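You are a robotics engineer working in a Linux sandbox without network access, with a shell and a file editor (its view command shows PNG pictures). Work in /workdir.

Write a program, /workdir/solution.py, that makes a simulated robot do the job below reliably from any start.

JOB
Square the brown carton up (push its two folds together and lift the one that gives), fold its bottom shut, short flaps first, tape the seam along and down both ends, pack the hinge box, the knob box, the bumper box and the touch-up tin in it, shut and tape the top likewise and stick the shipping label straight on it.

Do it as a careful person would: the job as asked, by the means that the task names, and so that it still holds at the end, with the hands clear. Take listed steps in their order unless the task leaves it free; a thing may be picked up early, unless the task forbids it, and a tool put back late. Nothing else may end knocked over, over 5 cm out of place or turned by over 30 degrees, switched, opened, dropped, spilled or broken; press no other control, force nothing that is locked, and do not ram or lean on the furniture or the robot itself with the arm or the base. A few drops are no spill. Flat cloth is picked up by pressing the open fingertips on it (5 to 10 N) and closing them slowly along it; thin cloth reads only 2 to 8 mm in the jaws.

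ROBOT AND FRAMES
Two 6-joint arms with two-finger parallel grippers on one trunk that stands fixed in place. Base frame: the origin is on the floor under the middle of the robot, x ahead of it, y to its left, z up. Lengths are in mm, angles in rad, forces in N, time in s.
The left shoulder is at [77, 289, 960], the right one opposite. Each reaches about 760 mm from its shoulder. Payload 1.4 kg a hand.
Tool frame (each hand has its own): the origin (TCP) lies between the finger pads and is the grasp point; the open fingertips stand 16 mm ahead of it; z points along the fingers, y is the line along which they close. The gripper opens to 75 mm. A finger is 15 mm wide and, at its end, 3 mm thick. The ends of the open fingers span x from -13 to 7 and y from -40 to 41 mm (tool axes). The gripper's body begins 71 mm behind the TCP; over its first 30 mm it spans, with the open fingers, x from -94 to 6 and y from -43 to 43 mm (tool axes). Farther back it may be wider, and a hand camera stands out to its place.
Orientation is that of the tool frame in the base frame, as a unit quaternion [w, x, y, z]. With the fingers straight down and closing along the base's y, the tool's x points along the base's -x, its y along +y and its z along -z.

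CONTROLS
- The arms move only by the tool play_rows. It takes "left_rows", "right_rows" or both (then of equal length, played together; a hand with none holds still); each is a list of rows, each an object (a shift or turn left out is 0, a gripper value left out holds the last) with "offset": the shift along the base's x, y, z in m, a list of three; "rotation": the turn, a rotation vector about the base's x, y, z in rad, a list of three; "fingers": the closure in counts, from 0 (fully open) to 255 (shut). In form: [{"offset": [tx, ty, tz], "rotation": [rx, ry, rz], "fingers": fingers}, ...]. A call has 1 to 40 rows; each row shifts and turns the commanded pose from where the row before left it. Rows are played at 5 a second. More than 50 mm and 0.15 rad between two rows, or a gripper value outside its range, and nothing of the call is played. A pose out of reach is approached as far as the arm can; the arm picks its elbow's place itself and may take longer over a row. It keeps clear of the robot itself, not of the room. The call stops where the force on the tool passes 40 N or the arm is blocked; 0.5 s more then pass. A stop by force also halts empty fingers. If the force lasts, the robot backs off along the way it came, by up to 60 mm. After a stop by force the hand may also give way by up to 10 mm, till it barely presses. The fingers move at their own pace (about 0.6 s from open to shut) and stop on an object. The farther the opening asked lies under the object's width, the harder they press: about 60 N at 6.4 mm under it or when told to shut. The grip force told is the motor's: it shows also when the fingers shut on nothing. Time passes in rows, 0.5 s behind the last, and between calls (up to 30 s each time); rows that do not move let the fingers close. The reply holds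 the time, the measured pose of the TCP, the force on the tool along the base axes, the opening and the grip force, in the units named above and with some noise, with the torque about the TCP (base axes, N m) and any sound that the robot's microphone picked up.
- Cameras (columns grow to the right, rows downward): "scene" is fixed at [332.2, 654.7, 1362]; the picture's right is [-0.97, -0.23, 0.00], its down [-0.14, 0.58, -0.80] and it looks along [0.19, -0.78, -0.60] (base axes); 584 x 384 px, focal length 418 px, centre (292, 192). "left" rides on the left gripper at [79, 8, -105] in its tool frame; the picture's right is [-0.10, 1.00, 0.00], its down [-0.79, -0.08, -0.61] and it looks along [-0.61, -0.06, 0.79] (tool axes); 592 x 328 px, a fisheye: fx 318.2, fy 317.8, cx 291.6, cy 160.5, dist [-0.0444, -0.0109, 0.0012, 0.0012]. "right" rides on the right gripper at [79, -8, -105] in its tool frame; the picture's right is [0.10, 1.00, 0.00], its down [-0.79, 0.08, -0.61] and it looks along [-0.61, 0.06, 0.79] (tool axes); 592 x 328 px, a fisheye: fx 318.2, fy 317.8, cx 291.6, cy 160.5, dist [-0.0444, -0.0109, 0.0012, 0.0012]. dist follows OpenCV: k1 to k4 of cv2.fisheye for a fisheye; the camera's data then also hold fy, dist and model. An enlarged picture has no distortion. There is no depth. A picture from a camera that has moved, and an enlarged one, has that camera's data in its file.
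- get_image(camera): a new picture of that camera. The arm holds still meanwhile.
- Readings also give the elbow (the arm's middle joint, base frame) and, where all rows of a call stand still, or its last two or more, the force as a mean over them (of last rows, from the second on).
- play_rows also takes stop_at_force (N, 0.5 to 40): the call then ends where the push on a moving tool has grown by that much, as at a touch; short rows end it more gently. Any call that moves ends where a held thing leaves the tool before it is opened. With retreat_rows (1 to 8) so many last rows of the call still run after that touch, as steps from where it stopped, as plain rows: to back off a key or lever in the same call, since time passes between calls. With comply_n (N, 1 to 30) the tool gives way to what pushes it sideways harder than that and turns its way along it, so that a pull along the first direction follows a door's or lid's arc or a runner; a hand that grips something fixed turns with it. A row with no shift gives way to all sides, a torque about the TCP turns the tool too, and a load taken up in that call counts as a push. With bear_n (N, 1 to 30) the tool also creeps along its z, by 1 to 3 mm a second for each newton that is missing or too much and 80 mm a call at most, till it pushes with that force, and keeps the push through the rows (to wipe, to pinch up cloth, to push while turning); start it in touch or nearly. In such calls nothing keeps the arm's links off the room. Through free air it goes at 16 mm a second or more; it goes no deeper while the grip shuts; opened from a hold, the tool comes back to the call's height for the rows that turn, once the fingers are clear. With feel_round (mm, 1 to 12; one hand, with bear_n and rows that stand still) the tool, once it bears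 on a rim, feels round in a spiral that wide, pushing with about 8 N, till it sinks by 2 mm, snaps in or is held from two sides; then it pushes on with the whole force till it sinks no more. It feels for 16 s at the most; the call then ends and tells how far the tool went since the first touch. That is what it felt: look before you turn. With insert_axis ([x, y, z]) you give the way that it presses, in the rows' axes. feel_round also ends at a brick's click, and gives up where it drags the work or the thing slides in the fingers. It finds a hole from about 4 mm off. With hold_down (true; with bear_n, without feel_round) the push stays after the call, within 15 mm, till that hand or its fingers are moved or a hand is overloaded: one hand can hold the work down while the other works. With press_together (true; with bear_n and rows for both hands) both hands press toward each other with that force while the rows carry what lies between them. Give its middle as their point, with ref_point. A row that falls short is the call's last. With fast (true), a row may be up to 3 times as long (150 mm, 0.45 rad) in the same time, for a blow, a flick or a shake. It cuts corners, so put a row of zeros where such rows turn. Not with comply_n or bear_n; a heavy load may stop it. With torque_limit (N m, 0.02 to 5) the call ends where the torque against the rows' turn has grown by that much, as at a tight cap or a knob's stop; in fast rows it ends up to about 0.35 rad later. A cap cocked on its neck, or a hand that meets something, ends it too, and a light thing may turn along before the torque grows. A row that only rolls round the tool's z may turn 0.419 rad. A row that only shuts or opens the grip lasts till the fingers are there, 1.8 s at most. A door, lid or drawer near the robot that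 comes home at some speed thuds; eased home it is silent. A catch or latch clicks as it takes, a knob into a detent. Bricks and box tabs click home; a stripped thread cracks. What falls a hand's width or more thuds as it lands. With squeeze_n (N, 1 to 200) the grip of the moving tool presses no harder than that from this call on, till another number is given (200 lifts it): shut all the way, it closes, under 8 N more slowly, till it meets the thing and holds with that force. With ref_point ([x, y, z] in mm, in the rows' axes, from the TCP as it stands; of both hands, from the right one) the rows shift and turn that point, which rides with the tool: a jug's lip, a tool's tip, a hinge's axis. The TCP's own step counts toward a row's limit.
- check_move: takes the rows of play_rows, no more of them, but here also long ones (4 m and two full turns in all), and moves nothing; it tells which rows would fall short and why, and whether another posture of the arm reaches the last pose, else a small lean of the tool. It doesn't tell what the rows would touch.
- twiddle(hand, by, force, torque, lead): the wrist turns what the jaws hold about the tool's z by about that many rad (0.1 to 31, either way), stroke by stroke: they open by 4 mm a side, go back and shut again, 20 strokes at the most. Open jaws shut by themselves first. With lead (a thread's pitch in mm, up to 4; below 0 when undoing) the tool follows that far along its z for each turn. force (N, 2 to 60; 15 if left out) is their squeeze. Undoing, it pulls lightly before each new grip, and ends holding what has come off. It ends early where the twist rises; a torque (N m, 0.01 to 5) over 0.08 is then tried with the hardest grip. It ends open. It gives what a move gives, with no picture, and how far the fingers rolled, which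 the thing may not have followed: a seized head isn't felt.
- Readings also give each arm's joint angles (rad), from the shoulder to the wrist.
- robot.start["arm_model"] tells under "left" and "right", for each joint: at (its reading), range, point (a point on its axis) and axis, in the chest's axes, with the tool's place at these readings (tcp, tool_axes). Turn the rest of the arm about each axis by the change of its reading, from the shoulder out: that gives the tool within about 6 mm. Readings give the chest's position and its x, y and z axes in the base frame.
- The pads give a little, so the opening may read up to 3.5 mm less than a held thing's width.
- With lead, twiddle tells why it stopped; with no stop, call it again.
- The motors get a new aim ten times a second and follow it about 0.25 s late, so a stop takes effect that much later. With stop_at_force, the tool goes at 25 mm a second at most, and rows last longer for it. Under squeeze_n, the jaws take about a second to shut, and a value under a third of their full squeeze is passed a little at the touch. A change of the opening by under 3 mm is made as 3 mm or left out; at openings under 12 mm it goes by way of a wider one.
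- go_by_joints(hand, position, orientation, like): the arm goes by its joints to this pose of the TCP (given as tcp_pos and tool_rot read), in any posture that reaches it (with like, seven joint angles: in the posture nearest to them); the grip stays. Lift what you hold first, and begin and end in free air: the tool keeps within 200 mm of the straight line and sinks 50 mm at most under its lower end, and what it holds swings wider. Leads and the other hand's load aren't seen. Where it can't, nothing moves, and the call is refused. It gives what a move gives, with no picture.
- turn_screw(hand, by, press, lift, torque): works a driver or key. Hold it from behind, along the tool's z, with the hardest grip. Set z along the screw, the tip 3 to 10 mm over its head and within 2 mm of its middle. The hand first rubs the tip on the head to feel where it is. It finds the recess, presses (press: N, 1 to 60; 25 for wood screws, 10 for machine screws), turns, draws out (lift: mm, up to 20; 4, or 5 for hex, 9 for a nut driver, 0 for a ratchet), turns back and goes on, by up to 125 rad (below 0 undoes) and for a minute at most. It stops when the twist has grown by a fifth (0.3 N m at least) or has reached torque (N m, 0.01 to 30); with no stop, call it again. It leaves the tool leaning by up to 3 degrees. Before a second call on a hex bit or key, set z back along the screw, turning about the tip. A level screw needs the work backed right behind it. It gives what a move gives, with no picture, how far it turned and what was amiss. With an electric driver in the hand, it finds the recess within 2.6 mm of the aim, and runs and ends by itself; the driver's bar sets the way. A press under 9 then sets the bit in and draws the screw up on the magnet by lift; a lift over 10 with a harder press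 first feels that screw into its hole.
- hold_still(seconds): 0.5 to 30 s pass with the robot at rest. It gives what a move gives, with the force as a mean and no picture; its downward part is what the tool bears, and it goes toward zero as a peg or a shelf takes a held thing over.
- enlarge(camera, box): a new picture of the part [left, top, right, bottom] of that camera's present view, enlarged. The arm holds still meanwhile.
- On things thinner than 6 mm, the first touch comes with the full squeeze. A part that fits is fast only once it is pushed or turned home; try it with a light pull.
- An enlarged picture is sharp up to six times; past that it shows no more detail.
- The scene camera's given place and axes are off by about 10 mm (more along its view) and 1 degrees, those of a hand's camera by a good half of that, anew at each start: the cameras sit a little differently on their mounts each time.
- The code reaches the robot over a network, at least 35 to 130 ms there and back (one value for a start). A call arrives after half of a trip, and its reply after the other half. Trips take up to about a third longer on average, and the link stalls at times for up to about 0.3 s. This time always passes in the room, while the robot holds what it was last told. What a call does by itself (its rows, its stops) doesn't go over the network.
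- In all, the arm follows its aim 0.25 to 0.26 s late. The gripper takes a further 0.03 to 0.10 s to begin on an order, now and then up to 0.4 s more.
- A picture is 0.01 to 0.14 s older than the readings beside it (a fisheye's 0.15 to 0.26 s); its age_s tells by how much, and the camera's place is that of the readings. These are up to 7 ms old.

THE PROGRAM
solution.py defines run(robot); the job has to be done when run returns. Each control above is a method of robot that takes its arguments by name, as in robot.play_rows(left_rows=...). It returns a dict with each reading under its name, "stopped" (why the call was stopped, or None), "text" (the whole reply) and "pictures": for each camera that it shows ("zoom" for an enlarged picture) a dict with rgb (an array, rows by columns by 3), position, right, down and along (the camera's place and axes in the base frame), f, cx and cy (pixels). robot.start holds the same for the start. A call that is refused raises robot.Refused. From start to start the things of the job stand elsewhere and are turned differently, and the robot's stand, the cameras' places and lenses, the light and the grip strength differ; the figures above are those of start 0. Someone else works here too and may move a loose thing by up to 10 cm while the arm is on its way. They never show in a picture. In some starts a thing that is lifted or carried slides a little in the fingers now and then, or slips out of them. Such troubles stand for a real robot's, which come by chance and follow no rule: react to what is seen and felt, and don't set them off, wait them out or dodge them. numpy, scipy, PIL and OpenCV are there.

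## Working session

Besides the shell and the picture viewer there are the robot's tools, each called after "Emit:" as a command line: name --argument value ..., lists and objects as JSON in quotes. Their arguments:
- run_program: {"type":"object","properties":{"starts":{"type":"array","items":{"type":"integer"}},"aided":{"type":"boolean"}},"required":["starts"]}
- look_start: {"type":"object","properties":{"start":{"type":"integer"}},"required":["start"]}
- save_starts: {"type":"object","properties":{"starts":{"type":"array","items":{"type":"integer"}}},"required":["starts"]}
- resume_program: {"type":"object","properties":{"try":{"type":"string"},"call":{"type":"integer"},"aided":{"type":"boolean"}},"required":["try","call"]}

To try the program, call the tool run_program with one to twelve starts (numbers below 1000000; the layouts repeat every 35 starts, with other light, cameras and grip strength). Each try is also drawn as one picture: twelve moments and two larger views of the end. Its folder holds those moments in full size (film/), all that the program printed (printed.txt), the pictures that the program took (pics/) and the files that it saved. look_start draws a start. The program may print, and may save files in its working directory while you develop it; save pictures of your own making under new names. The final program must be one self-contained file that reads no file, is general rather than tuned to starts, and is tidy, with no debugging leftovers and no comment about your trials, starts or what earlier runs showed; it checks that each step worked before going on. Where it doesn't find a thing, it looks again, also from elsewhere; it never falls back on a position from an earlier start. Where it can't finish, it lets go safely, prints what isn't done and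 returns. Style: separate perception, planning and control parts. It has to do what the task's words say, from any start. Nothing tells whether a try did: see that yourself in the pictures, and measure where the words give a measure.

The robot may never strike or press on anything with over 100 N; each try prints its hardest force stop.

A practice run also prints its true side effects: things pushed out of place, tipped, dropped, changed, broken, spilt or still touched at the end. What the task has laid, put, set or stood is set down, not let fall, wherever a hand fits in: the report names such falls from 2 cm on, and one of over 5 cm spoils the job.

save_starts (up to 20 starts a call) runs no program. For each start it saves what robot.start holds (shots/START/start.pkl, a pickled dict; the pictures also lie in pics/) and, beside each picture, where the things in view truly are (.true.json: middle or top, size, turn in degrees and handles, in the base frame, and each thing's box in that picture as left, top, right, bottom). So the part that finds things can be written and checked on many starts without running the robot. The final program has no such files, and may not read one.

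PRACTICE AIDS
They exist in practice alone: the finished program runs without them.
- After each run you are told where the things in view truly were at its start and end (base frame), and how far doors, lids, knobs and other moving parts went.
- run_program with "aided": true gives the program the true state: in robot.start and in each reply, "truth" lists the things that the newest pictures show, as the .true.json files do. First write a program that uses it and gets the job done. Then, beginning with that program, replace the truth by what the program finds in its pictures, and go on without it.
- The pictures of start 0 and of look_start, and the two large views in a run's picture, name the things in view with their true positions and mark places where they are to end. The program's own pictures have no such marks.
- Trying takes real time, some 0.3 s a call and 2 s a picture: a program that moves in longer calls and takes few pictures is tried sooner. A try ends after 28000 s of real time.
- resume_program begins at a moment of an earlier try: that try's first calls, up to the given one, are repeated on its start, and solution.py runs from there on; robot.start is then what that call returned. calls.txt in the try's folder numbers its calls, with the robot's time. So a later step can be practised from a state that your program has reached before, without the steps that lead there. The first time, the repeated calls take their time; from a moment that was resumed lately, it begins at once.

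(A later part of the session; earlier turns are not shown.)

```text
truly, at the end (base frame, mm): brown carton middle [451.0, -29.0, 792.0], turned -152.0 degrees; shipping label middle [431.0, 11.0, 845.0], turned -64.0 degrees; green profile block middle [420.0, -500.0, 761.0], turned -90.0 degrees; orange profile block middle [370.0, -558.0, 761.0], turned -90.0 degrees; brown carton right top flap middle [337.0, 12.0, 834.0], turned to 96.4 degrees (shut 90.0, open 0.0); brown carton right wall middle [300.0, -9.0, 792.0], turned to 87.8 degrees (shut 90.0, open 0.0); brown carton front top flap middle [431.0, 10.0, 843.0], turned to 90.5 degrees (shut 90.0, open 0.0); red profile block middle [480.0, -558.0, 761.0], turned -90.0 degrees; yellow profile block middle [540.0, -500.0, 761.0], turned -90.0 degrees; red tape gun middle [493.0, 405.0, 769.0], turned 5.0 degrees
truly, parts that move: brown carton front bottom flap turns from 90 (shut) to 0 (open) degrees: 0 at the start, -0.6 to 90.4 on the way, 90 at the end; brown carton back bottom flap turns from 90 (shut) to 0 (open) degrees: 0 at the start, -0.3 to 90.4 on the way, 90 at the end; brown carton left bottom flap turns from 90 (shut) to 0 (open) degrees: 0 at the start, 0 to 159.1 on the way, 89.7 at the end; brown carton right bottom flap turns from 90 (shut) to 0 (open) degrees: -0 at the start, -0 to 157.7 on the way, 89.7 at the end; brown carton back wall turns from 90 (shut) to 0 (open) degrees: 178 at the start, 45 to 178 on the way, 92.2 at the end; brown carton left wall turns from 90 (shut) to 0 (open) degrees: 2 at the start, 2 to 135 on the way, 87.8 at the end; brown carton right wall turns from 90 (shut) to 0 (open) degrees: 2 at the start, 2 to 135 on the way, 87.8 at the end; brown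 carton front top flap turns from 90 (shut) to 0 (open) degrees: 0 at the start, -0.2 to 90.5 on the way, 90.5 at the end
Trouble: the knob box has been moved.
Trouble: an arm was held up on its way.
Trouble: the touch-up tin has been moved.

start 71: the program ran to its end; ended at 1631 s after 869 calls; force stops 0; side effects: none; picture: runs/074_start71/film.png
truly, at the start (base frame, mm): hinge box middle [363.0, -149.0, 762.0], turned 140.0 degrees; brown carton inside top [370.0, 199.0, 828.0], turned -80.0 degrees; knob box middle [392.0, -285.0, 765.0], turned -51.0 degrees; bumper box middle [626.0, -260.0, 754.0], turned -65.0 degrees; touch-up tin middle [396.0, -381.0, 758.0], turned 80.0 degrees; shipping label middle [644.0, -140.0, 815.0], turned -87.0 degrees; brown carton back bottom flap middle [352.0, 23.0, 752.0], turned to 0.0 degrees (shut 90.0, open 0.0); orange profile block middle [370.0, -508.0, 761.0], turned -90.0 degrees; brown carton front bottom flap middle [321.0, 190.0, 742.0], turned to 0.0 degrees (shut 90.0, open 0.0); brown carton right bottom flap middle [362.0, -11.0, 745.0], turned to -0.0 degrees (shut 90.0, open 0.0); brown carton left bottom flap middle [319.0, 226.0, 749.0], turned to 0.0 degrees (shut 90.0, open 0.0); green profile block middle [420.0, -450.0, 761.0], turned -90.0 degrees; brown carton back wall middle [444.0, 40.0, 752.0], turned to 178.0 degrees (shut 90.0, open 0.0); brown carton right wall middle [450.0, 5.0, 745.0], turned to 2.0 degrees (shut 90.0, open 0.0); brown carton left wall middle [408.0, 242.0, 749.0], turned to 2.0 degrees (shut 90.0, open 0.0); red profile block middle [480.0, -508.0, 761.0], turned -90.0 degrees
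truly, at the end (base frame, mm): brown carton middle [453.0, -30.0, 792.0], turned -152.0 degrees; shipping label middle [436.0, 13.0, 845.0], turned -63.0 degrees; green profile block middle [420.0, -450.0, 761.0], turned -90.0 degrees; orange profile block middle [370.0, -508.0, 761.0], turned -90.0 degrees; brown carton right top flap middle [345.0, 10.0, 832.0], turned to 99.0 degrees (shut 90.0, open 0.0); red profile block middle [480.0, -508.0, 761.0], turned -90.0 degrees; brown carton right wall middle [307.0, -9.0, 792.0], turned to 91.6 degrees (shut 90.0, open 0.0); yellow profile block middle [540.0, -450.0, 761.0], turned -90.0 degrees; brown carton front top flap middle [433.0, 8.0, 843.0], turned to 90.5 degrees (shut 90.0, open 0.0)
truly, parts that move: brown carton back bottom flap turns from 90 (shut) to 0 (open) degrees: 0 at the start, 0 to 90.5 on the way, 90 at the end; brown carton front bottom flap turns from 90 (shut) to 0 (open) degrees: 0 at the start, 0 to 90.5 on the way, 90 at the end; brown carton right bottom flap turns from 90 (shut) to 0 (open) degrees: -0 at the start, -0 to 159.3 on the way, 89.8 at the end; brown carton left bottom flap turns from 90 (shut) to 0 (open) degrees: 0 at the start, 0 to 159.9 on the way, 89.7 at the end; brown carton back wall turns from 90 (shut) to 0 (open) degrees: 178 at the start, 45 to 178 on the way, 88.4 at the end; brown carton right wall turns from 90 (shut) to 0 (open) degrees: 2 at the start, 2 to 135 on the way, 91.6 at the end; brown carton left wall turns from 90 (shut) to 0 (open) degrees: 2 at the start, 2 to 135 on the way, 91.6 at the end; brown carton back top flap turns from 90 (shut) to 0 (open) degrees: 0 at the start, 0 to 90.6 on the way, 90.3 at the end
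Trouble: an arm was held up on its way.
Trouble: the touch-up tin has been moved.

start 72: the program ran to its end; ended at 1628 s after 841 calls; force stops 0; side effects: none; picture: runs/074_start72/film.png
truly, at the start (base frame, mm): hinge box middle [303.0, -149.0, 762.0], turned -165.0 degrees; brown carton inside top [362.0, 238.0, 828.0], turned -100.0 degrees; knob box middle [581.0, -60.0, 765.0], turned -48.0 degrees; bumper box middle [452.0, -286.0, 754.0], turned 20.0 degrees; touch-up tin middle [343.0, -253.0, 758.0], turned 106.0 degrees; shipping label middle [632.0, -204.0, 815.0], turned -91.0 degrees; orange profile block middle [320.0, -458.0, 761.0], turned -90.0 degrees; green profile block middle [370.0, -400.0, 761.0], turned -90.0 degrees; brown carton back bottom flap middle [284.0, 80.0, 752.0], turned to 0.0 degrees (shut 90.0, open 0.0); brown carton front bottom flap middle [313.0, 247.0, 742.0], turned to 0.0 degrees (shut 90.0, open 0.0); brown carton back wall middle [376.0, 63.0, 752.0], turned to 178.0 degrees (shut 90.0, open 0.0); red profile block middle [430.0, -458.0, 761.0], turned -90.0 degrees; brown carton right bottom flap middle [281.0, 44.0, 745.0], turned to -0.0 degrees (shut 90.0, open 0.0); brown carton left bottom flap middle [323.0, 281.0, 749.0], turned to 0.0 degrees (shut 90.0, open 0.0); brown carton right wall middle [370.0, 28.0, 745.0], turned to 2.0 degrees (shut 90.0, open 0.0); brown carton left wall middle [412.0, 265.0, 749.0], turned to 2.0 degrees (shut 90.0, open 0.0)
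truly, at the end (base frame, mm): brown carton middle [442.0, -34.0, 792.0], turned -153.0 degrees; shipping label middle [420.0, -1.0, 845.0], turned -66.0 degrees; green profile block middle [370.0, -400.0, 761.0], turned -90.0 degrees; orange profile block middle [320.0, -458.0, 761.0], turned -90.0 degrees; red profile block middle [430.0, -458.0, 761.0], turned -90.0 degrees; yellow profile block middle [490.0, -400.0, 761.0], turned -90.0 degrees; brown carton right top flap middle [329.0, 8.0, 837.0], turned to 93.0 degrees (shut 90.0, open 0.0); brown carton right wall middle [291.0, -13.0, 792.0], turned to 87.7 degrees (shut 90.0, open 0.0); red tape gun middle [449.0, 517.0, 769.0], turned 5.0 degrees; brown carton front top flap middle [422.0, 4.0, 843.0], turned to 90.4 degrees (shut 90.0, open 0.0); purple profile block middle [540.0, -458.0, 761.0], turned -90.0 degrees
truly, parts that move: brown carton back bottom flap turns from 90 (shut) to 0 (open) degrees: 0 at the start, 0 to 90.6 on the way, 90 at the end; brown carton front bottom flap turns from 90 (shut) to 0 (open) degrees: 0 at the start, -0.3 to 90.6 on the way, 90 at the end; brown carton back wall turns from 90 (shut) to 0 (open) degrees: 178 at the start, 45 to 178 on the way, 92.3 at the end; brown carton right bottom flap turns from 90 (shut) to 0 (open) degrees: -0 at the start, -0 to 158.8 on the way, 89.7 at the end; brown carton left bottom flap turns from 90 (shut) to 0 (open) degrees: 0 at the start, 0 to 158.9 on the way, 89.7 at the end; brown carton right wall turns from 90 (shut) to 0 (open) degrees: 2 at the start, 2 to 135 on the way, 87.7 at the end; brown carton left wall turns from 90 (shut) to 0 (open) degrees: 2 at the start, 2 to 135 on the way, 87.7 at the end; brown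 carton back top flap turns from 90 (shut) to 0 (open) degrees: 0 at the start, 0 to 90.4 on the way, 90 at the end
Trouble: the tape gun has slid in the fingers.

start 99: the program ran to its end; ended at 2240 s after 1100 calls; force stops 0; side effects: none; picture: runs/074_start99/film.png
truly, at the start (base frame, mm): brown carton middle [333.0, 79.0, 742.0], turned 5.0 degrees; hinge box middle [403.0, -323.0, 762.0], turned 72.0 degrees; brown carton inside top [337.0, 34.0, 828.0], turned 5.0 degrees; knob box middle [277.0, -330.0, 765.0], turned -132.0 degrees; bumper box middle [605.0, -409.0, 754.0], turned 2.0 degrees; touch-up tin middle [419.0, -182.0, 758.0], turned -169.0 degrees; shipping label middle [521.0, -299.0, 815.0], turned -70.0 degrees; brown carton left bottom flap middle [306.0, -14.0, 749.0], turned to 0.0 degrees (shut 90.0, open 0.0); brown carton left wall middle [298.0, 76.0, 749.0], turned to 2.0 degrees (shut 90.0, open 0.0); brown carton front bottom flap middle [341.0, -15.0, 742.0], turned to 0.0 degrees (shut 90.0, open 0.0); green profile block middle [320.0, -550.0, 761.0], turned -90.0 degrees; orange profile block middle [270.0, -608.0, 761.0], turned -90.0 degrees; brown carton left top flap middle [291.0, 165.0, 749.0], turned to 0.0 degrees (shut 90.0, open 0.0); brown carton front top flap middle [325.0, 172.0, 742.0], turned to 0.0 degrees (shut 90.0, open 0.0); red profile block middle [380.0, -608.0, 761.0], turned -90.0 degrees; brown carton back bottom flap middle [511.0, 0.0, 752.0], turned to 0.0 degrees (shut 90.0, open 0.0)
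truly, at the end (base frame, mm): brown carton middle [460.0, -33.0, 792.0], turned -155.0 degrees; shipping label middle [521.0, -300.0, 815.0], turned -69.0 degrees; red tape gun middle [561.0, 433.0, 769.0], turned -50.0 degrees; brown carton front top flap middle [441.0, 6.0, 842.0], turned to 90.8 degrees (shut 90.0, open 0.0); brown carton right top flap middle [351.0, 11.0, 832.0], turned to 99.1 degrees (shut 90.0, open 0.0); brown carton right wall middle [313.0, -7.0, 792.0], turned to 90.2 degrees (shut 90.0, open 0.0); brown carton back top flap middle [404.0, 85.0, 843.0], turned to 90.6 degrees (shut 90.0, open 0.0); label feeder middle [545.0, -291.0, 777.0], turned -69.0 degrees; brown carton left top flap middle [494.0, 80.0, 833.0], turned to 98.5 degrees (shut 90.0, open 0.0); brown carton back wall middle [386.0, 124.0, 792.0], turned to 89.8 degrees (shut 90.0, open 0.0); brown carton back bottom flap middle [404.0, 85.0, 742.0], turned to 90.0 degrees (shut 90.0, open 0.0); brown carton left wall middle [533.0, 98.0, 792.0], turned to 90.2 degrees (shut 90.0, open 0.0); leaflet middle [745.0, -10.0, 873.0], turned -89.0 degrees
truly, parts that move: brown carton left bottom flap turns from 90 (shut) to 0 (open) degrees: 0 at the start, 0 to 157.1 on the way, 89.7 at the end; brown carton left wall turns from 90 (shut) to 0 (open) degrees: 2 at the start, 2 to 135 on the way, 90.2 at the end; brown carton front bottom flap turns from 90 (shut) to 0 (open) degrees: 0 at the start, 0 to 90.7 on the way, 90 at the end; brown carton left top flap turns from 90 (shut) to 0 (open) degrees: 0 at the start, 0 to 162.7 on the way, 98.5 at the end; brown carton front top flap turns from 90 (shut) to 0 (open) degrees: 0 at the start, -10.4 to 90.8 on the way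, 90.8 at the end; brown carton back bottom flap turns from 90 (shut) to 0 (open) degrees: 0 at the start, 0 to 90.8 on the way, 90 at the end; brown carton back wall turns from 90 (shut) to 0 (open) degrees: 178 at the start, 45 to 178 on the way, 89.8 at the end; brown carton right bottom flap turns from 90 (shut) to 0 (open) degrees: -0 at the start, -0 to 161.1 on the way, 89.8 at the end
Trouble: the carton has not rolled over.
Trouble: the carton has not rolled over.
Trouble: an arm was held up on its way.
Trouble: an arm was held up on its way.
Trouble: an arm was held up on its way.
Trouble: the strip of tape is not whole.
Trouble: the strip of tape is not whole.
Trouble: the strip of tape is not whole.

start 96: the program ran to its end; ended at 1826 s after 953 calls; force stops 0; side effects: none; picture: runs/074_start96/film.png
truly, at the start (base frame, mm): brown carton middle [339.0, 41.0, 742.0], turned -100.0 degrees; hinge box middle [475.0, -230.0, 762.0], turned 84.0 degrees; brown carton inside top [295.0, 49.0, 828.0], turned -100.0 degrees; knob box middle [270.0, -336.0, 765.0], turned -23.0 degrees; bumper box middle [269.0, -457.0, 754.0], turned 55.0 degrees; touch-up tin middle [589.0, -216.0, 758.0], turned -132.0 degrees; shipping label middle [481.0, -411.0, 815.0], turned -62.0 degrees; brown carton back wall middle [308.0, -127.0, 752.0], turned to 178.0 degrees (shut 90.0, open 0.0); brown carton back top flap middle [400.0, -143.0, 752.0], turned to 0.0 degrees (shut 90.0, open 0.0); brown carton front bottom flap middle [246.0, 57.0, 742.0], turned to 0.0 degrees (shut 90.0, open 0.0); brown carton left bottom flap middle [256.0, 91.0, 749.0], turned to 0.0 degrees (shut 90.0, open 0.0); brown carton right bottom flap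 middle [213.0, -145.0, 745.0], turned to -0.0 degrees (shut 90.0, open 0.0); brown carton left wall middle [345.0, 75.0, 749.0], turned to 2.0 degrees (shut 90.0, open 0.0); brown carton back bottom flap middle [216.0, -110.0, 752.0], turned to 0.0 degrees (shut 90.0, open 0.0); brown carton left top flap middle [433.0, 59.0, 749.0], turned to 0.0 degrees (shut 90.0, open 0.0); brown carton front top flap middle [431.0, 24.0, 742.0], turned to 0.0 degrees (shut 90.0, open 0.0)
truly, at the end (base frame, mm): brown carton middle [424.0, -36.0, 792.0], turned -157.0 degrees; shipping label middle [407.0, 4.0, 845.0], turned -69.0 degrees; label feeder middle [503.0, -400.0, 777.0], turned -61.0 degrees; green profile block middle [320.0, -550.0, 761.0], turned -90.0 degrees; red tape gun middle [383.0, 323.0, 769.0], turned 0.0 degrees; brown carton right top flap middle [314.0, 13.0, 834.0], turned to 96.7 degrees (shut 90.0, open 0.0); brown carton front top flap middle [407.0, 4.0, 843.0], turned to 90.3 degrees (shut 90.0, open 0.0); yellow profile block middle [440.0, -550.0, 761.0], turned -90.0 degrees; brown carton right wall middle [275.0, -5.0, 792.0], turned to 87.7 degrees (shut 90.0, open 0.0); orange profile block middle [270.0, -608.0, 761.0], turned -90.0 degrees; red profile block middle [380.0, -608.0, 761.0], turned -90.0 degrees
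truly, parts that move: brown carton back wall turns from 90 (shut) to 0 (open) degrees: 178 at the start, 45 to 178 on the way, 92.3 at the end; brown carton back top flap turns from 90 (shut) to 0 (open) degrees: 0 at the start, 0 to 90.4 on the way, 90.1 at the end; brown carton front bottom flap turns from 90 (shut) to 0 (open) degrees: 0 at the start, -1.6 to 90.3 on the way, 90 at the end; brown carton left bottom flap turns from 90 (shut) to 0 (open) degrees: 0 at the start, 0 to 151.1 on the way, 89.7 at the end; brown carton right bottom flap turns from 90 (shut) to 0 (open) degrees: -0 at the start, -0 to 164 on the way, 89.7 at the end; brown carton left wall turns from 90 (shut) to 0 (open) degrees: 2 at the start, 2 to 135 on the way, 87.7 at the end; brown carton back bottom flap turns from 90 (shut) to 0 (open) degrees: 0 at the start, 0 to 90.5 on the way, 90 at the end; brown carton left top flap turns from 90 (shut) to 0 (open) degrees: 0 at the start, 0 to 154.5 on the way, 93.4 at the end
Trouble: the tape does not hold the flaps shut.
Trouble: the carton has been moved.
Trouble: the carton has been moved.
Trouble: the bumper box has been moved.

start 98: the program ran to its end; ended at 1724 s after 916 calls; force stops 0; side effects: none; picture: runs/074_start98/film.png
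truly, at the start (base frame, mm): hinge box middle [601.0, -407.0, 762.0], turned 10.0 degrees; brown carton inside top [460.0, 185.0, 828.0], turned -72.0 degrees; knob box middle [575.0, -127.0, 765.0], turned 0.0 degrees; bumper box middle [569.0, -233.0, 754.0], turned -24.0 degrees; touch-up tin middle [494.0, -345.0, 758.0], turned -119.0 degrees; shipping label middle [775.0, -266.0, 815.0], turned -99.0 degrees; brown carton left bottom flap middle [406.0, 205.0, 749.0], turned to 0.0 degrees (shut 90.0, open 0.0); brown carton front bottom flap middle [413.0, 170.0, 742.0], turned to 0.0 degrees (shut 90.0, open 0.0); brown carton back bottom flap middle [465.0, 9.0, 752.0], turned to 0.0 degrees (shut 90.0, open 0.0); brown carton left wall middle [491.0, 233.0, 749.0], turned to 2.0 degrees (shut 90.0, open 0.0); orange profile block middle [470.0, -558.0, 761.0], turned -90.0 degrees; brown carton right bottom flap middle [480.0, -24.0, 745.0], turned to -0.0 degrees (shut 90.0, open 0.0); green profile block middle [520.0, -500.0, 761.0], turned -90.0 degrees; brown carton back wall middle [554.0, 37.0, 752.0], turned to 178.0 degrees (shut 90.0, open 0.0); brown carton left top flap middle [577.0, 260.0, 749.0], turned to 0.0 degrees (shut 90.0, open 0.0); brown carton front top flap middle [592.0, 228.0, 742.0], turned to 0.0 degrees (shut 90.0, open 0.0)
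truly, at the end (base frame, mm): brown carton middle [462.0, -29.0, 792.0], turned -153.0 degrees; shipping label middle [440.0, 7.0, 845.0], turned -65.0 degrees; brown carton right top flap middle [349.0, 12.0, 835.0], turned to 95.7 degrees (shut 90.0, open 0.0); brown carton right wall middle [311.0, -8.0, 792.0], turned to 87.8 degrees (shut 90.0, open 0.0); green profile block middle [520.0, -500.0, 761.0], turned -90.0 degrees; brown carton front top flap middle [442.0, 9.0, 843.0], turned to 90.5 degrees (shut 90.0, open 0.0); orange profile block middle [470.0, -558.0, 761.0], turned -90.0 degrees
truly, parts that move: brown carton left bottom flap turns from 90 (shut) to 0 (open) degrees: 0 at the start, 0 to 163.7 on the way, 89.7 at the end; brown carton front bottom flap turns from 90 (shut) to 0 (open) degrees: 0 at the start, -1.5 to 90.5 on the way, 90 at the end; brown carton back bottom flap turns from 90 (shut) to 0 (open) degrees: 0 at the start, -1.4 to 90.6 on the way, 90 at the end; brown carton left wall turns from 90 (shut) to 0 (open) degrees: 2 at the start, 2 to 135 on the way, 87.8 at the end; brown carton right bottom flap turns from 90 (shut) to 0 (open) degrees: -0 at the start, -0 to 161.9 on the way, 89.8 at the end; brown carton back wall turns from 90 (shut) to 0 (open) degrees: 178 at the start, 45 to 178 on the way, 92.2 at the end; brown carton left top flap turns from 90 (shut) to 0 (open) degrees: 0 at the start, -0.9 to 162.7 on the way, 98.5 at the end; brown carton front top flap turns from 90 (shut) to 0 (open) degrees: 0 at the start, -1.5 to 90.5 on the way, 90.5 at the end
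Trouble: the tape gun has slid in the fingers.
Trouble: the tape gun has slid in the fingers.
```

```bash
cd /workdir; ls; ls runs | tail -14; cat lg; wc -l src/*
```

```text
__pycache__
dry.py
dryall
exp
last
lg
mk
mont.py
pics
release
runs
shots
solution.py
src
start0
sub.py
tile.py
v
072_start55
073_start55
074_start101
074_start70
074_start71
074_start72
074_start85
074_start88
074_start91
074_start94
074_start95
074_start96
074_start98
074_start99
#!/bin/bash
# lg run a b [pattern]
awk -v a=$2 -v b=$3 '/^#[0-9]/{n=substr($1,2)+0} n>=a&&n<=b' /workdir/runs/$1/log.txt | grep -E "${4:-.}" | sed 's/ at call / @/; s/ cpu.*//; s/  */ /g; s/\[ /[/g; s/ \]/]/g' | cut -c1-${W:-150}
   107 src/00_base.py
   172 src/10_arm.py
   156 src/20_things.py
   147 src/30_see.py
   234 src/35_find.py
   113 src/40_plan.py
   135 src/45_plangoods.py
    67 src/47_planplaces.py
   272 src/50_control.py
   175 src/60_job.py
   137 src/62_square.py
    93 src/63_carry.py
    72 src/65_flaps.py
   210 src/70_gun.py
   137 src/75_goods.py
    82 src/78_label.py
    64 src/80_main.py
  2373 total
```

```bash
cd /workdir; for d in runs/074_*; do echo "--- $d $(grep -c '^#[0-9]' $d/log.txt)"; awk '/^#[0-9]/{n=$1} /FAIL|STOP|ERROR|GAVE/{print n,$0}' $d/log.txt | cut -c1-150; done
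```

```text
--- runs/074_start101 625
#74 FAIL the knob box has been moved 6 ['clear_table', 'gather_goods', 'relocate_good', 'take_good']
--- runs/074_start70 622
#98 FAIL the knob box has been moved 6 ['clear_table', 'gather_goods', 'relocate_good', 'take_good']
#623   STOP 624 stopped in row 5 (right hand): the held thing left the tool; the commanded pose is now the measured one [(([ 184.9,  486.4, 1063.2]), 
#623 FAIL an arm was held up on its way 8 ['pack_good', 'stow_good', 'travel', 'travel']
#647 FAIL the touch-up tin has been moved 5 ['pack_good', 'stow_good', 'take_good', 'approach']
--- runs/074_start71 609
#583   STOP 584 stopped in row 6 (right hand): the held thing left the tool; the commanded pose is now the measured one [(([ 192.1,  490.5, 1066. ]), 
#583 FAIL an arm was held up on its way 8 ['pack_good', 'stow_good', 'travel', 'travel']
#615 FAIL the touch-up tin has been moved 5 ['pack_good', 'stow_good', 'take_good', 'approach']
--- runs/074_start72 595
#324 FAIL the tape gun has slid in the fingers 3 ['tape_seam', 'check_gun']
--- runs/074_start85 566
#74 FAIL the bumper box has been moved 6 ['clear_table', 'gather_goods', 'relocate_good', 'take_good']
--- runs/074_start88 680
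#196   STOP 197 stopped in row 6 (right hand): the held thing left the tool; the commanded pose is now the measured one [(([ 193.9,  488.7, 1051.9]), 
#196 FAIL an arm was held up on its way 8 ['gather_goods', 'relocate_good', 'take_good', 'move']
#757 FAIL the tape gun has slid in the fingers 3 ['tape_seam', 'check_gun']
#797 FAIL the tape gun has slid in the fingers 3 ['tape_seam', 'check_gun']
#839 FAIL the tape gun has slid in the fingers 3 ['tape_seam', 'check_gun']
--- runs/074_start91 667
#132 FAIL the hinge box was missed 5 ['clear_table', 'gather_goods', 'relocate_good', 'take_good']
#160 FAIL the hinge box was missed 5 ['clear_table', 'gather_goods', 'relocate_good', 'take_good']
--- runs/074_start94 596
#74 FAIL the knob box has been moved 6 ['clear_table', 'gather_goods', 'relocate_good', 'take_good']
--- runs/074_start95 703
#380 FAIL the tape gun has slid in the fingers 3 ['tape_seam', 'check_gun']
#418 FAIL the tape gun has slid in the fingers 3 ['tape_seam', 'check_gun']
#442 FAIL the tape gun has been moved 4 ['tape_seam', 'take_gun', 'approach']
#477 FAIL the tape gun has slid in the fingers 3 ['tape_seam', 'check_gun']
#736 FAIL the hinge box has been moved 5 ['pack_good', 'stow_good', 'take_good', 'approach']
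#784 FAIL the touch-up tin has been moved 5 ['pack_good', 'stow_good', 'take_good', 'approach']
--- runs/074_start96 679
#346 FAIL the tape does not hold the flaps shut 2 ['tape_seam']
#373 FAIL the carton has been moved 4 ['tape_seam', 'hold_flaps_shut', 'close_in']
#424 FAIL the carton has been moved 4 ['tape_seam', 'hold_flaps_shut', 'close_in']
#642 FAIL the bumper box has been moved 5 ['pack_good', 'stow_good', 'take_good', 'approach']
--- runs/074_start98 655
#341 FAIL the tape gun has slid in the fingers 3 ['tape_seam', 'check_gun']
#764 FAIL the tape gun has slid in the fingers 3 ['tape_seam', 'check_gun']
--- runs/074_start99 798
#232 FAIL the carton has not rolled over 2 ['roll_over']
#262 FAIL the carton has not rolled over 2 ['roll_over']
#304 FAIL an arm was held up on its way 8 ['fold_flaps', 'fold_short_flaps', 'fold_pair', 'move']
#304 FAIL an arm was held up on its way 7 ['let_go', 'back_off', 'move', 'play']
#304 FAIL an arm was held up on its way 7 ['let_go', 'back_off', 'move', 'play']
#468 FAIL the strip of tape is not whole 2 ['tape_seam']
#564 FAIL the strip of tape is not whole 2 ['tape_seam']
#641 FAIL the strip of tape is not whole 2 ['tape_seam']
#1099 ERROR 
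```

```bash
cd /workdir; cat src/70_gun.py src/80_main.py
```

```text
GUN_WEIGHT = 4.0
ROLLER_PUSH, ROLLER_PRESS, HOLDER_PRESS = 6.3, 8.0, 14.0
ONWARD, UPWARD = np.eye(2)


def take_gun(job, grip):
    """Grip the lying gun's handle with the left hand."""
    hands, arm = job.hands, job.hands.left
    arm.prepare((0, 0, 0), 65)
    gun = approach(job, "left", "tape gun", grip @ OVER_GUN)
    hands.move(100, left=gun @ grip)
    hands.settle("left")
    hands.grip(left=0)
    if abs(arm.width - 22) > 5:
        hands.grip(left=arm.opening)
        raise Failure("the tape gun's handle was missed")
    arm.hold(grip.inverse(), gun_spheres(), GUN_WEIGHT)
    job.borrowed["left"] = "tape gun", job.things.pop("tape gun"), grip
    return gun


def check_gun(job, gripped):
    """Make sure that the gun sits in the fingers as it did in an earlier picture; if not, allow for its sag."""
    shift = roll_shift(gripped, job.look("left"))
    log("  SHIFT", shift)
    if shift > 4:
        job.hands.left.held += (placed(Pose(R=ry(-min(shift, 22))), job.hands.left.held[0]),)
        raise Failure("the tape gun has slid in the fingers")


def lay_gun(job, gun, grip):
    """Set the held gun down at a place and leave it."""
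    hands, arm, tool = job.hands, job.hands.left, gun @ grip
    arm.contact = vec(0, 0, 0)
    if arm.aim.pose.gap(tool)[0] > 30:
        job.travel("left", tool @ OVER_GUN)
        hands.move(100, left=tool.shifted(20 * EZ))
    hands.move(50, rest=1, left=[tool, Aim(tool, -GUN_WEIGHT * EZ)])
    arm.release()
    arm.aim, job.things["tape gun"] = Aim(tool), gun
    hands.grip(left=60)
    hands.move(left=tool @ OVER_GUN)


def swing_gun(job, goal):
    """Move the lying gun to a place near by, just above the table."""
    grip = gun_grip(job, [job.things["tape gun"], goal])
    if grip is None:
        raise Failure("the tape gun is out of reach")
    gun = take_gun(job, grip)
    job.gun_home = job.gun_home or gun
    job.hands.move(110, left=[(gun.blend(goal, share) @ grip).shifted(18 * EZ) for share in np.linspace(0, 1, 5)])
    lay_gun(job, goal, grip)
    approach(job, "left", "tape gun", grip @ OVER_GUN)


def park_gun(job):
    place = gun_park(job)
    if place is None:
        slide_flat_carton(job)
        job.rest("right")
        place = gun_park(job)
    if place is None:
        raise Failure("there is no place to turn the tape gun round")
    swing_gun(job, place)


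def return_gun(job):
    swing_gun(job, job.gun_home)


class Seam:
    """Aims for the gun's roller and for the hand that holds the flaps, along the carton's upper seam."""

    WALL, TOP = END + ROLLER_RADIUS, ROLLER_RADIUS

    def __init__(self, job):
        self.hands, self.top = job.hands, job.carton.pose @ Pose(LID * EZ)
        self.slid = 0.0
        job.hands.left.contact = BACKWARD_GRIP.inverse()(ROLLER)
        job.hands.right.prepare((6, 0, TIP), 75)

    def roller(self, along, up, slope, push=0, press=0):
        """The roller's middle at a place, with the handle rising ahead of it at a slope (degrees)."""
        gun = self.top @ Pose((along + self.slid, 0, up), ry(-slope) @ rz(180) @ rx(90)) @ Pose(-ROLLER)
        return Aim(gun @ BACKWARD_GRIP, self.top.R @ (push, 0, -press))

    def holder(self, place, heading, lean, push, press):
        return Aim(self.top @ self.hands.right.touching(place, rz(heading) @ ry(-lean) @ DOWN),
                   self.top.R @ (push, 0, -press))

    def astride(self, up=0, push=0, press=0, heading=69, aside=6):
        """One fingertip on each long flap, ahead of the roller."""
        return self.holder((45, aside, up), heading, 62, push, press)

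    def beside(self, up=0, push=0, press=0, aside=-63):
        """Both fingertips on one long flap, out of the roller's way."""
        return self.holder((self.slid - 20, aside, up), 72, 52, push, press)

    def place_of(self, tool):
        """How far along and up the roller is at a pose of the tool."""
        return (self.top.inverse()(tool(self.hands.left.contact)) - self.slid * EX)[::2]

    @property
    def aimed(self):
        return self.place_of(self.hands.left.aim.pose)

    @property
    def reached(self):
        return self.place_of(self.hands.left.pose)

    def roll(self, *aims, speed=50, **holder):
        self.hands.move(speed, rest=1, left=list(aims), **holder)
        log("  R", self.top.inverse()(aims[-1].pose(self.hands.left.contact)) - self.slid * EX, self.top.inverse()(self.hands.left.point) - self.slid * EX, self.top.R.T @ self.hands.left.push, [round(a.command.gap(a.reading)[0]) for a in self.hands.arms.values()])

    def creep(self, way, goal, slope, push=0, press=0):
        """Lead the roller on in one way till it is at a goal or past it; taken back, the sticking joints would jump."""
        for _ in range(8):
            lack = (goal - self.reached) @ way
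            if lack < 3:
                return
            self.roll(self.roller(*self.aimed + way * max(0.5 * lack, 3.5), slope, push, press))
        raise Failure("the tape gun's roller is stuck")


def hold_flaps_shut(job, seam):
    hands = job.hands
    job.close_in(right=seam.astride(78, heading=45, aside=0).pose)
    hands.settle("right", within=2.5)
    hands.move(50, rest=2, right=[seam.astride(48, heading=45, aside=0), seam.astride(15, press=9, heading=56, aside=2),
                                  seam.astride(press=HOLDER_PRESS)])
    log("  HOLD", seam.top.inverse()(hands.right.point))
    job.possible = [job.carton, job.carton.folded({NEAR: 90}), job.carton.folded({FAR: 90})]
    job.carton = job.carton.folded({NEAR: 90, FAR: 90})
    if abs(seam.top.inverse()(hands.right.point)[2]) > 9:
        raise Failure("the long flaps do not lie flat")


def start_tape(job, seam):
    """Stick the tape to the near end, and roll it up and on to both long flaps."""
    wall, top, roller = -seam.WALL, seam.TOP, seam.roller
    seam.roll(roller(wall - 7, -43, 90))
    job.hands.settle("left", within=2.5)
    job.hands.listen()
    dab = [roller(wall, up, 90, push=push) for up, push in ((-44, 3), (-44, 8), (-34, 8), (-34, ROLLER_PUSH))]
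    seam.roll(*dab, speed=30, right=[seam.astride(push=-4, press=20)] * 4 + [seam.astride(push=-3, press=HOLDER_PRESS)])
    seam.creep(UPWARD, -12, 90, push=ROLLER_PUSH)
    if "rip" not in job.hands.listen() or seam.reached[0] > wall + 22:
        raise Failure("the tape has not taken on the carton's end")
    seam.slid = seam.reached[0] - wall
    seam.roll(roller(wall, seam.aimed[1], 90, push=1), right=seam.astride(press=HOLDER_PRESS))
    seam.roll(roller(wall + 2, top, 90))
    seam.creep(UPWARD, top + 3, 90)
    seam.roll(roller(-118, seam.aimed[1] + 3, 90))
    seam.roll(roller(-113, top, 90, press=2))
    seam.creep(ONWARD, -112, 90, press=2)
    seam.roll(roller(*seam.aimed, 90, press=ROLLER_PRESS))
    halt = -54 - max(seam.slid - 6, 0)
    seam.roll(roller(halt, top, 88, press=ROLLER_PRESS))
    seam.creep(ONWARD, halt - 3, 88, press=ROLLER_PRESS)


def finish_tape(job, seam):
    """Move the holding hand aside, roll along the seam and down the far end, and cut; tells whether the strip is whole."""
    wall, top, roller = seam.WALL + 2, seam.TOP, seam.roller
    seam.roll(Aim(job.hands.left.aim.pose, -10 * EZ), speed=80,
              right=[seam.astride(), seam.astride(15), seam.astride(15, aside=-80), seam.beside(15, aside=-80),
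                     seam.beside(15), seam.beside(), seam.beside(press=HOLDER_PRESS)])
    seam.roll(roller(30, top, 62, press=ROLLER_PRESS), roller(88, top, 42, press=ROLLER_PRESS - 0.5))
    seam.roll(roller(111, top, 42, press=ROLLER_PRESS - 0.5))
    seam.creep(ONWARD, 111, 42, press=ROLLER_PRESS - 0.5)
    on_top = job.hands.listen()
    seam.roll(roller(*seam.aimed, 42, press=2), roller(wall - 4, top, 42, press=1.5), roller(wall + 2, -2, 42))
    seam.creep(-UPWARD, -1, 42)
    seam.roll(roller(wall, seam.aimed[1] - 2, 42, push=-2))
    seam.creep(-UPWARD, -9, 42, push=-2)
    seam.roll(roller(*seam.aimed, 42, push=-ROLLER_PUSH), right=seam.beside(push=4, press=HOLDER_PRESS))
    seam.creep(-UPWARD, -43, 42, push=-ROLLER_PUSH)
    on_wall = job.hands.listen().partition("snap")[0]
    seam.roll(roller(*seam.aimed, 42, push=-2), right=seam.beside(push=1, press=HOLDER_PRESS))
    seam.roll(roller(wall, -72, 42, push=-2))
    seam.roll(roller(wall, -72, 52, push=-2), roller(wall + 6, -72, 62, push=-5), right=seam.beside(push=3, press=HOLDER_PRESS))
    seam.roll(roller(wall + 6, -72, 62), roller(wall + 42, -61, 62), right=seam.beside(press=HOLDER_PRESS))
    job.hands.move(80, right=[seam.beside(), seam.beside(35, aside=-80)])
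    return "rip" in on_top and "snap" not in on_top and "rip" in on_wall


def tape_seam(job):
    turn_to(job, "tape", np.interp(job.places["tape"][0], (410, 435), (25, 32)))
    job.rest("right")
    gun = take_gun(job, BACKWARD_GRIP)
    gripped = job.look("left")
    job.hands.move(100, left=(gun @ BACKWARD_GRIP).shifted(110 * EZ))
    check_gun(job, gripped)
    seam = Seam(job)
    hold_flaps_shut(job, seam)
    job.travel("left", seam.roller(-seam.WALL - 28, -40, 92).pose)
    check_gun(job, gripped)
    start_tape(job, seam)
    whole = finish_tape(job, seam)
    job.carton = job.carton.moved(job.carton.pose @ Pose(seam.slid * EX))
    job.rest("right")
    lay_gun(job, gun, BACKWARD_GRIP)
    if not find_carton(job):
        raise Failure("the tape does not hold the flaps shut")
    job.carton = job.carton.folded(dict.fromkeys(range(4), 90))
    if not whole:
        raise Failure("the strip of tape is not whole")


# The stages of the job; each step is a function and what it takes besides the job.
STAGES = {
    "making room on the table": [(survey,), (clear_table,), (park_gun,), (slide_flat_carton,), (gather_goods,)],
    "squaring the carton up": [(square_up,), (roll_over, (0, 0, 25), 24, ON_FLAPS)],
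    "folding the bottom shut": [(fold_flaps, "turn", 90)],
    "taping the bottom": [(tape_seam,)],
    "packing the goods": [(gather_goods,), (turn_to, "turn", 90), (roll_over, (0, 0, 0), 35, ON_WALL),
                          (roll_over, (-22, 0, 25), 30, ON_BOTTOM), (pack_good, "knob box", -27, FLOOR, -59),
                          (pack_good, "bumper box", 22, FLOOR - 2, 66), (pack_good, "hinge box", 3, FLOOR),
                          (pack_good, "touch-up tin", 4, FLOOR + 45), (find_carton,)],
    "folding the top shut": [(fold_flaps, "pack", PACK_YAW)],
    "taping the top": [(tape_seam,)],
    "putting the tape gun back": [(return_gun,)],
    "sticking the label on": [(stick_label,), (Job.rest, "left", "right")],
}
ATTEMPTS = 5


def let_go(job):
    """Take the hands clear, and put back what they hold."""
    for hand, arm in job.hands.arms.items():
        name, pose, grip = job.borrowed.get(hand, (None,) * 3)
        if arm.held and arm.width < 10 and name != "label":
            fallen = arm.pose @ grip.inverse()
            job.things[name] = standing(*fallen.p[:2], fallen.yaw, pose.p[2])
            arm.release()
        if not job.resting(hand):
            job.hands.back_off(hand, job.boxes())
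    for hand in ("right", "left"):
        name, pose, grip = job.borrowed[hand] if job.hands[hand].held else (None,) * 3
        if name == "tape gun":
            lay_gun(job, pose, grip)
        elif name in GOODS:
            lay_good(job, name, pose, grip)
        job.rest(hand)


def attempt(job, step, *details):
    """Do a step; when it fails, let go, look at the carton anew and try again. Tells whether it was done."""
    for count in range(ATTEMPTS):
        try:
            if count:
                let_go(job)
            if count and job.carton:
                find_carton(job)
            step(job, *details)
            return True
        except (Failure, job.robot.Refused) as trouble:
            log("FAIL", trouble, traceback.format_exc().count("File"), [f.name for f in traceback.extract_tb(trouble.__traceback__)][1:5])
            print(f"Trouble: {trouble}.")
    return False


def run(robot):
    job = Job(robot)
    for index, steps in enumerate(STAGES.values()):
        if not all(attempt(job, *step) for step in steps):
            with contextlib.suppress(Failure, robot.Refused):
                let_go(job)
                if job.gun_home and job.gun_home.gap(job.things["tape gun"])[1] > 0.2:
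                    return_gun(job)
            print("Not done:", ", ".join(list(STAGES)[index:]) + ".")
            return
    print("The carton is packed, taped and labelled.")
```

```bash
cd /workdir; for d in runs/074_*; do echo "--- $d"; awk '/^#[0-9]/{n=$1} /SHIFT/{printf "%s %s %s %s| ", n,$2,$3,$4}' $d/log.txt | cut -c1-600; echo; done; cat exp/gt.py
```

```text
--- runs/074_start101
#364 0.0  | #375 0.0  | #759 0.0  | #771 1.0  | 

--- runs/074_start70
#345 0.0  | #356 0.0  | #777 0.0  | #788 1.0  | 

--- runs/074_start71
#327 0.0  | #336 0.0  | #750 0.0  | #762 1.0  | 

--- runs/074_start72
#324 11.0  | #352 0.0  | #363 0.0  | #723 0.0  | #734 1.0  | 

--- runs/074_start85
#310 0.0  | #321 0.0  | #685 0.0  | #695 0.0  | 

--- runs/074_start88
#381 0.0  | #393 0.0  | #757 70.0  | #786 0.0  | #797 9.0  | #828 0.0  | #839 15.0  | #870 0.0  | #882 0.0  | 

--- runs/074_start91
#438 0.0  | #450 0.0  | #826 0.0  | #838 1.0  | 

--- runs/074_start94
#374 0.0  | #386 0.0  | #740 0.0  | #752 0.0  | 

--- runs/074_start95
#380 13.0  | #409 0.0  | #418 37.0  | #466 1.0  | #477 7.0  | #508 0.0  | #517 0.0  | #917 0.0  | #928 1.0  | 

--- runs/074_start96
#289 0.0  | #301 0.0  | #370 0.0  | #421 0.0  | #454 0.0  | #463 0.0  | #841 0.0  | #852 0.0  | 

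--- runs/074_start98
#329 0.0  | #341 10.0  | #372 0.0  | #381 0.0  | #752 0.0  | #764 9.0  | #794 0.0  | #804 1.0  | 

--- runs/074_start99
#413 0.0  | #422 0.0  | #511 0.0  | #522 1.0  | #589 0.0  | #599 0.14999999999999858  | #666 1.0  | #676 1.0  | #1040 0.0  | #1051 1.0  | 

exec(open('/workdir/exp/m.py').read())
import os
np.set_printoptions(precision=0,suppress=True,linewidth=200)
for run in sys.argv[1:]:
    ns=sorted(int(f[:-4]) for f in os.listdir(f'runs/{run}/st') if f[0].isdigit() and f.endswith('pkl')); out=[]; cur=None
    for n in ns:
        if n<70 or n>1100: continue
        job,T=loadjob(run,n); a=job.hands.left
        if not a.held:
            if cur: out.append(cur); cur=None
            continue
        t=T['red tape gun']; g=a.pose@job.borrowed['left'][2].inverse()
        d=round(t['tilt']-np.degrees(np.arccos(g.R[2,2])))
        if cur is None: cur=[f"#{n}{'B' if job.borrowed['left'][2].gap(BACKWARD_GRIP)[1]<0.01 else 'F'}:"]; pt=t; pd=99
        if t!=pt and abs(d-pd)>=3: cur.append(d); pd=d
        pt=t
    print(run,' '.join(' '.join(map(str,c)) for c in out))
```

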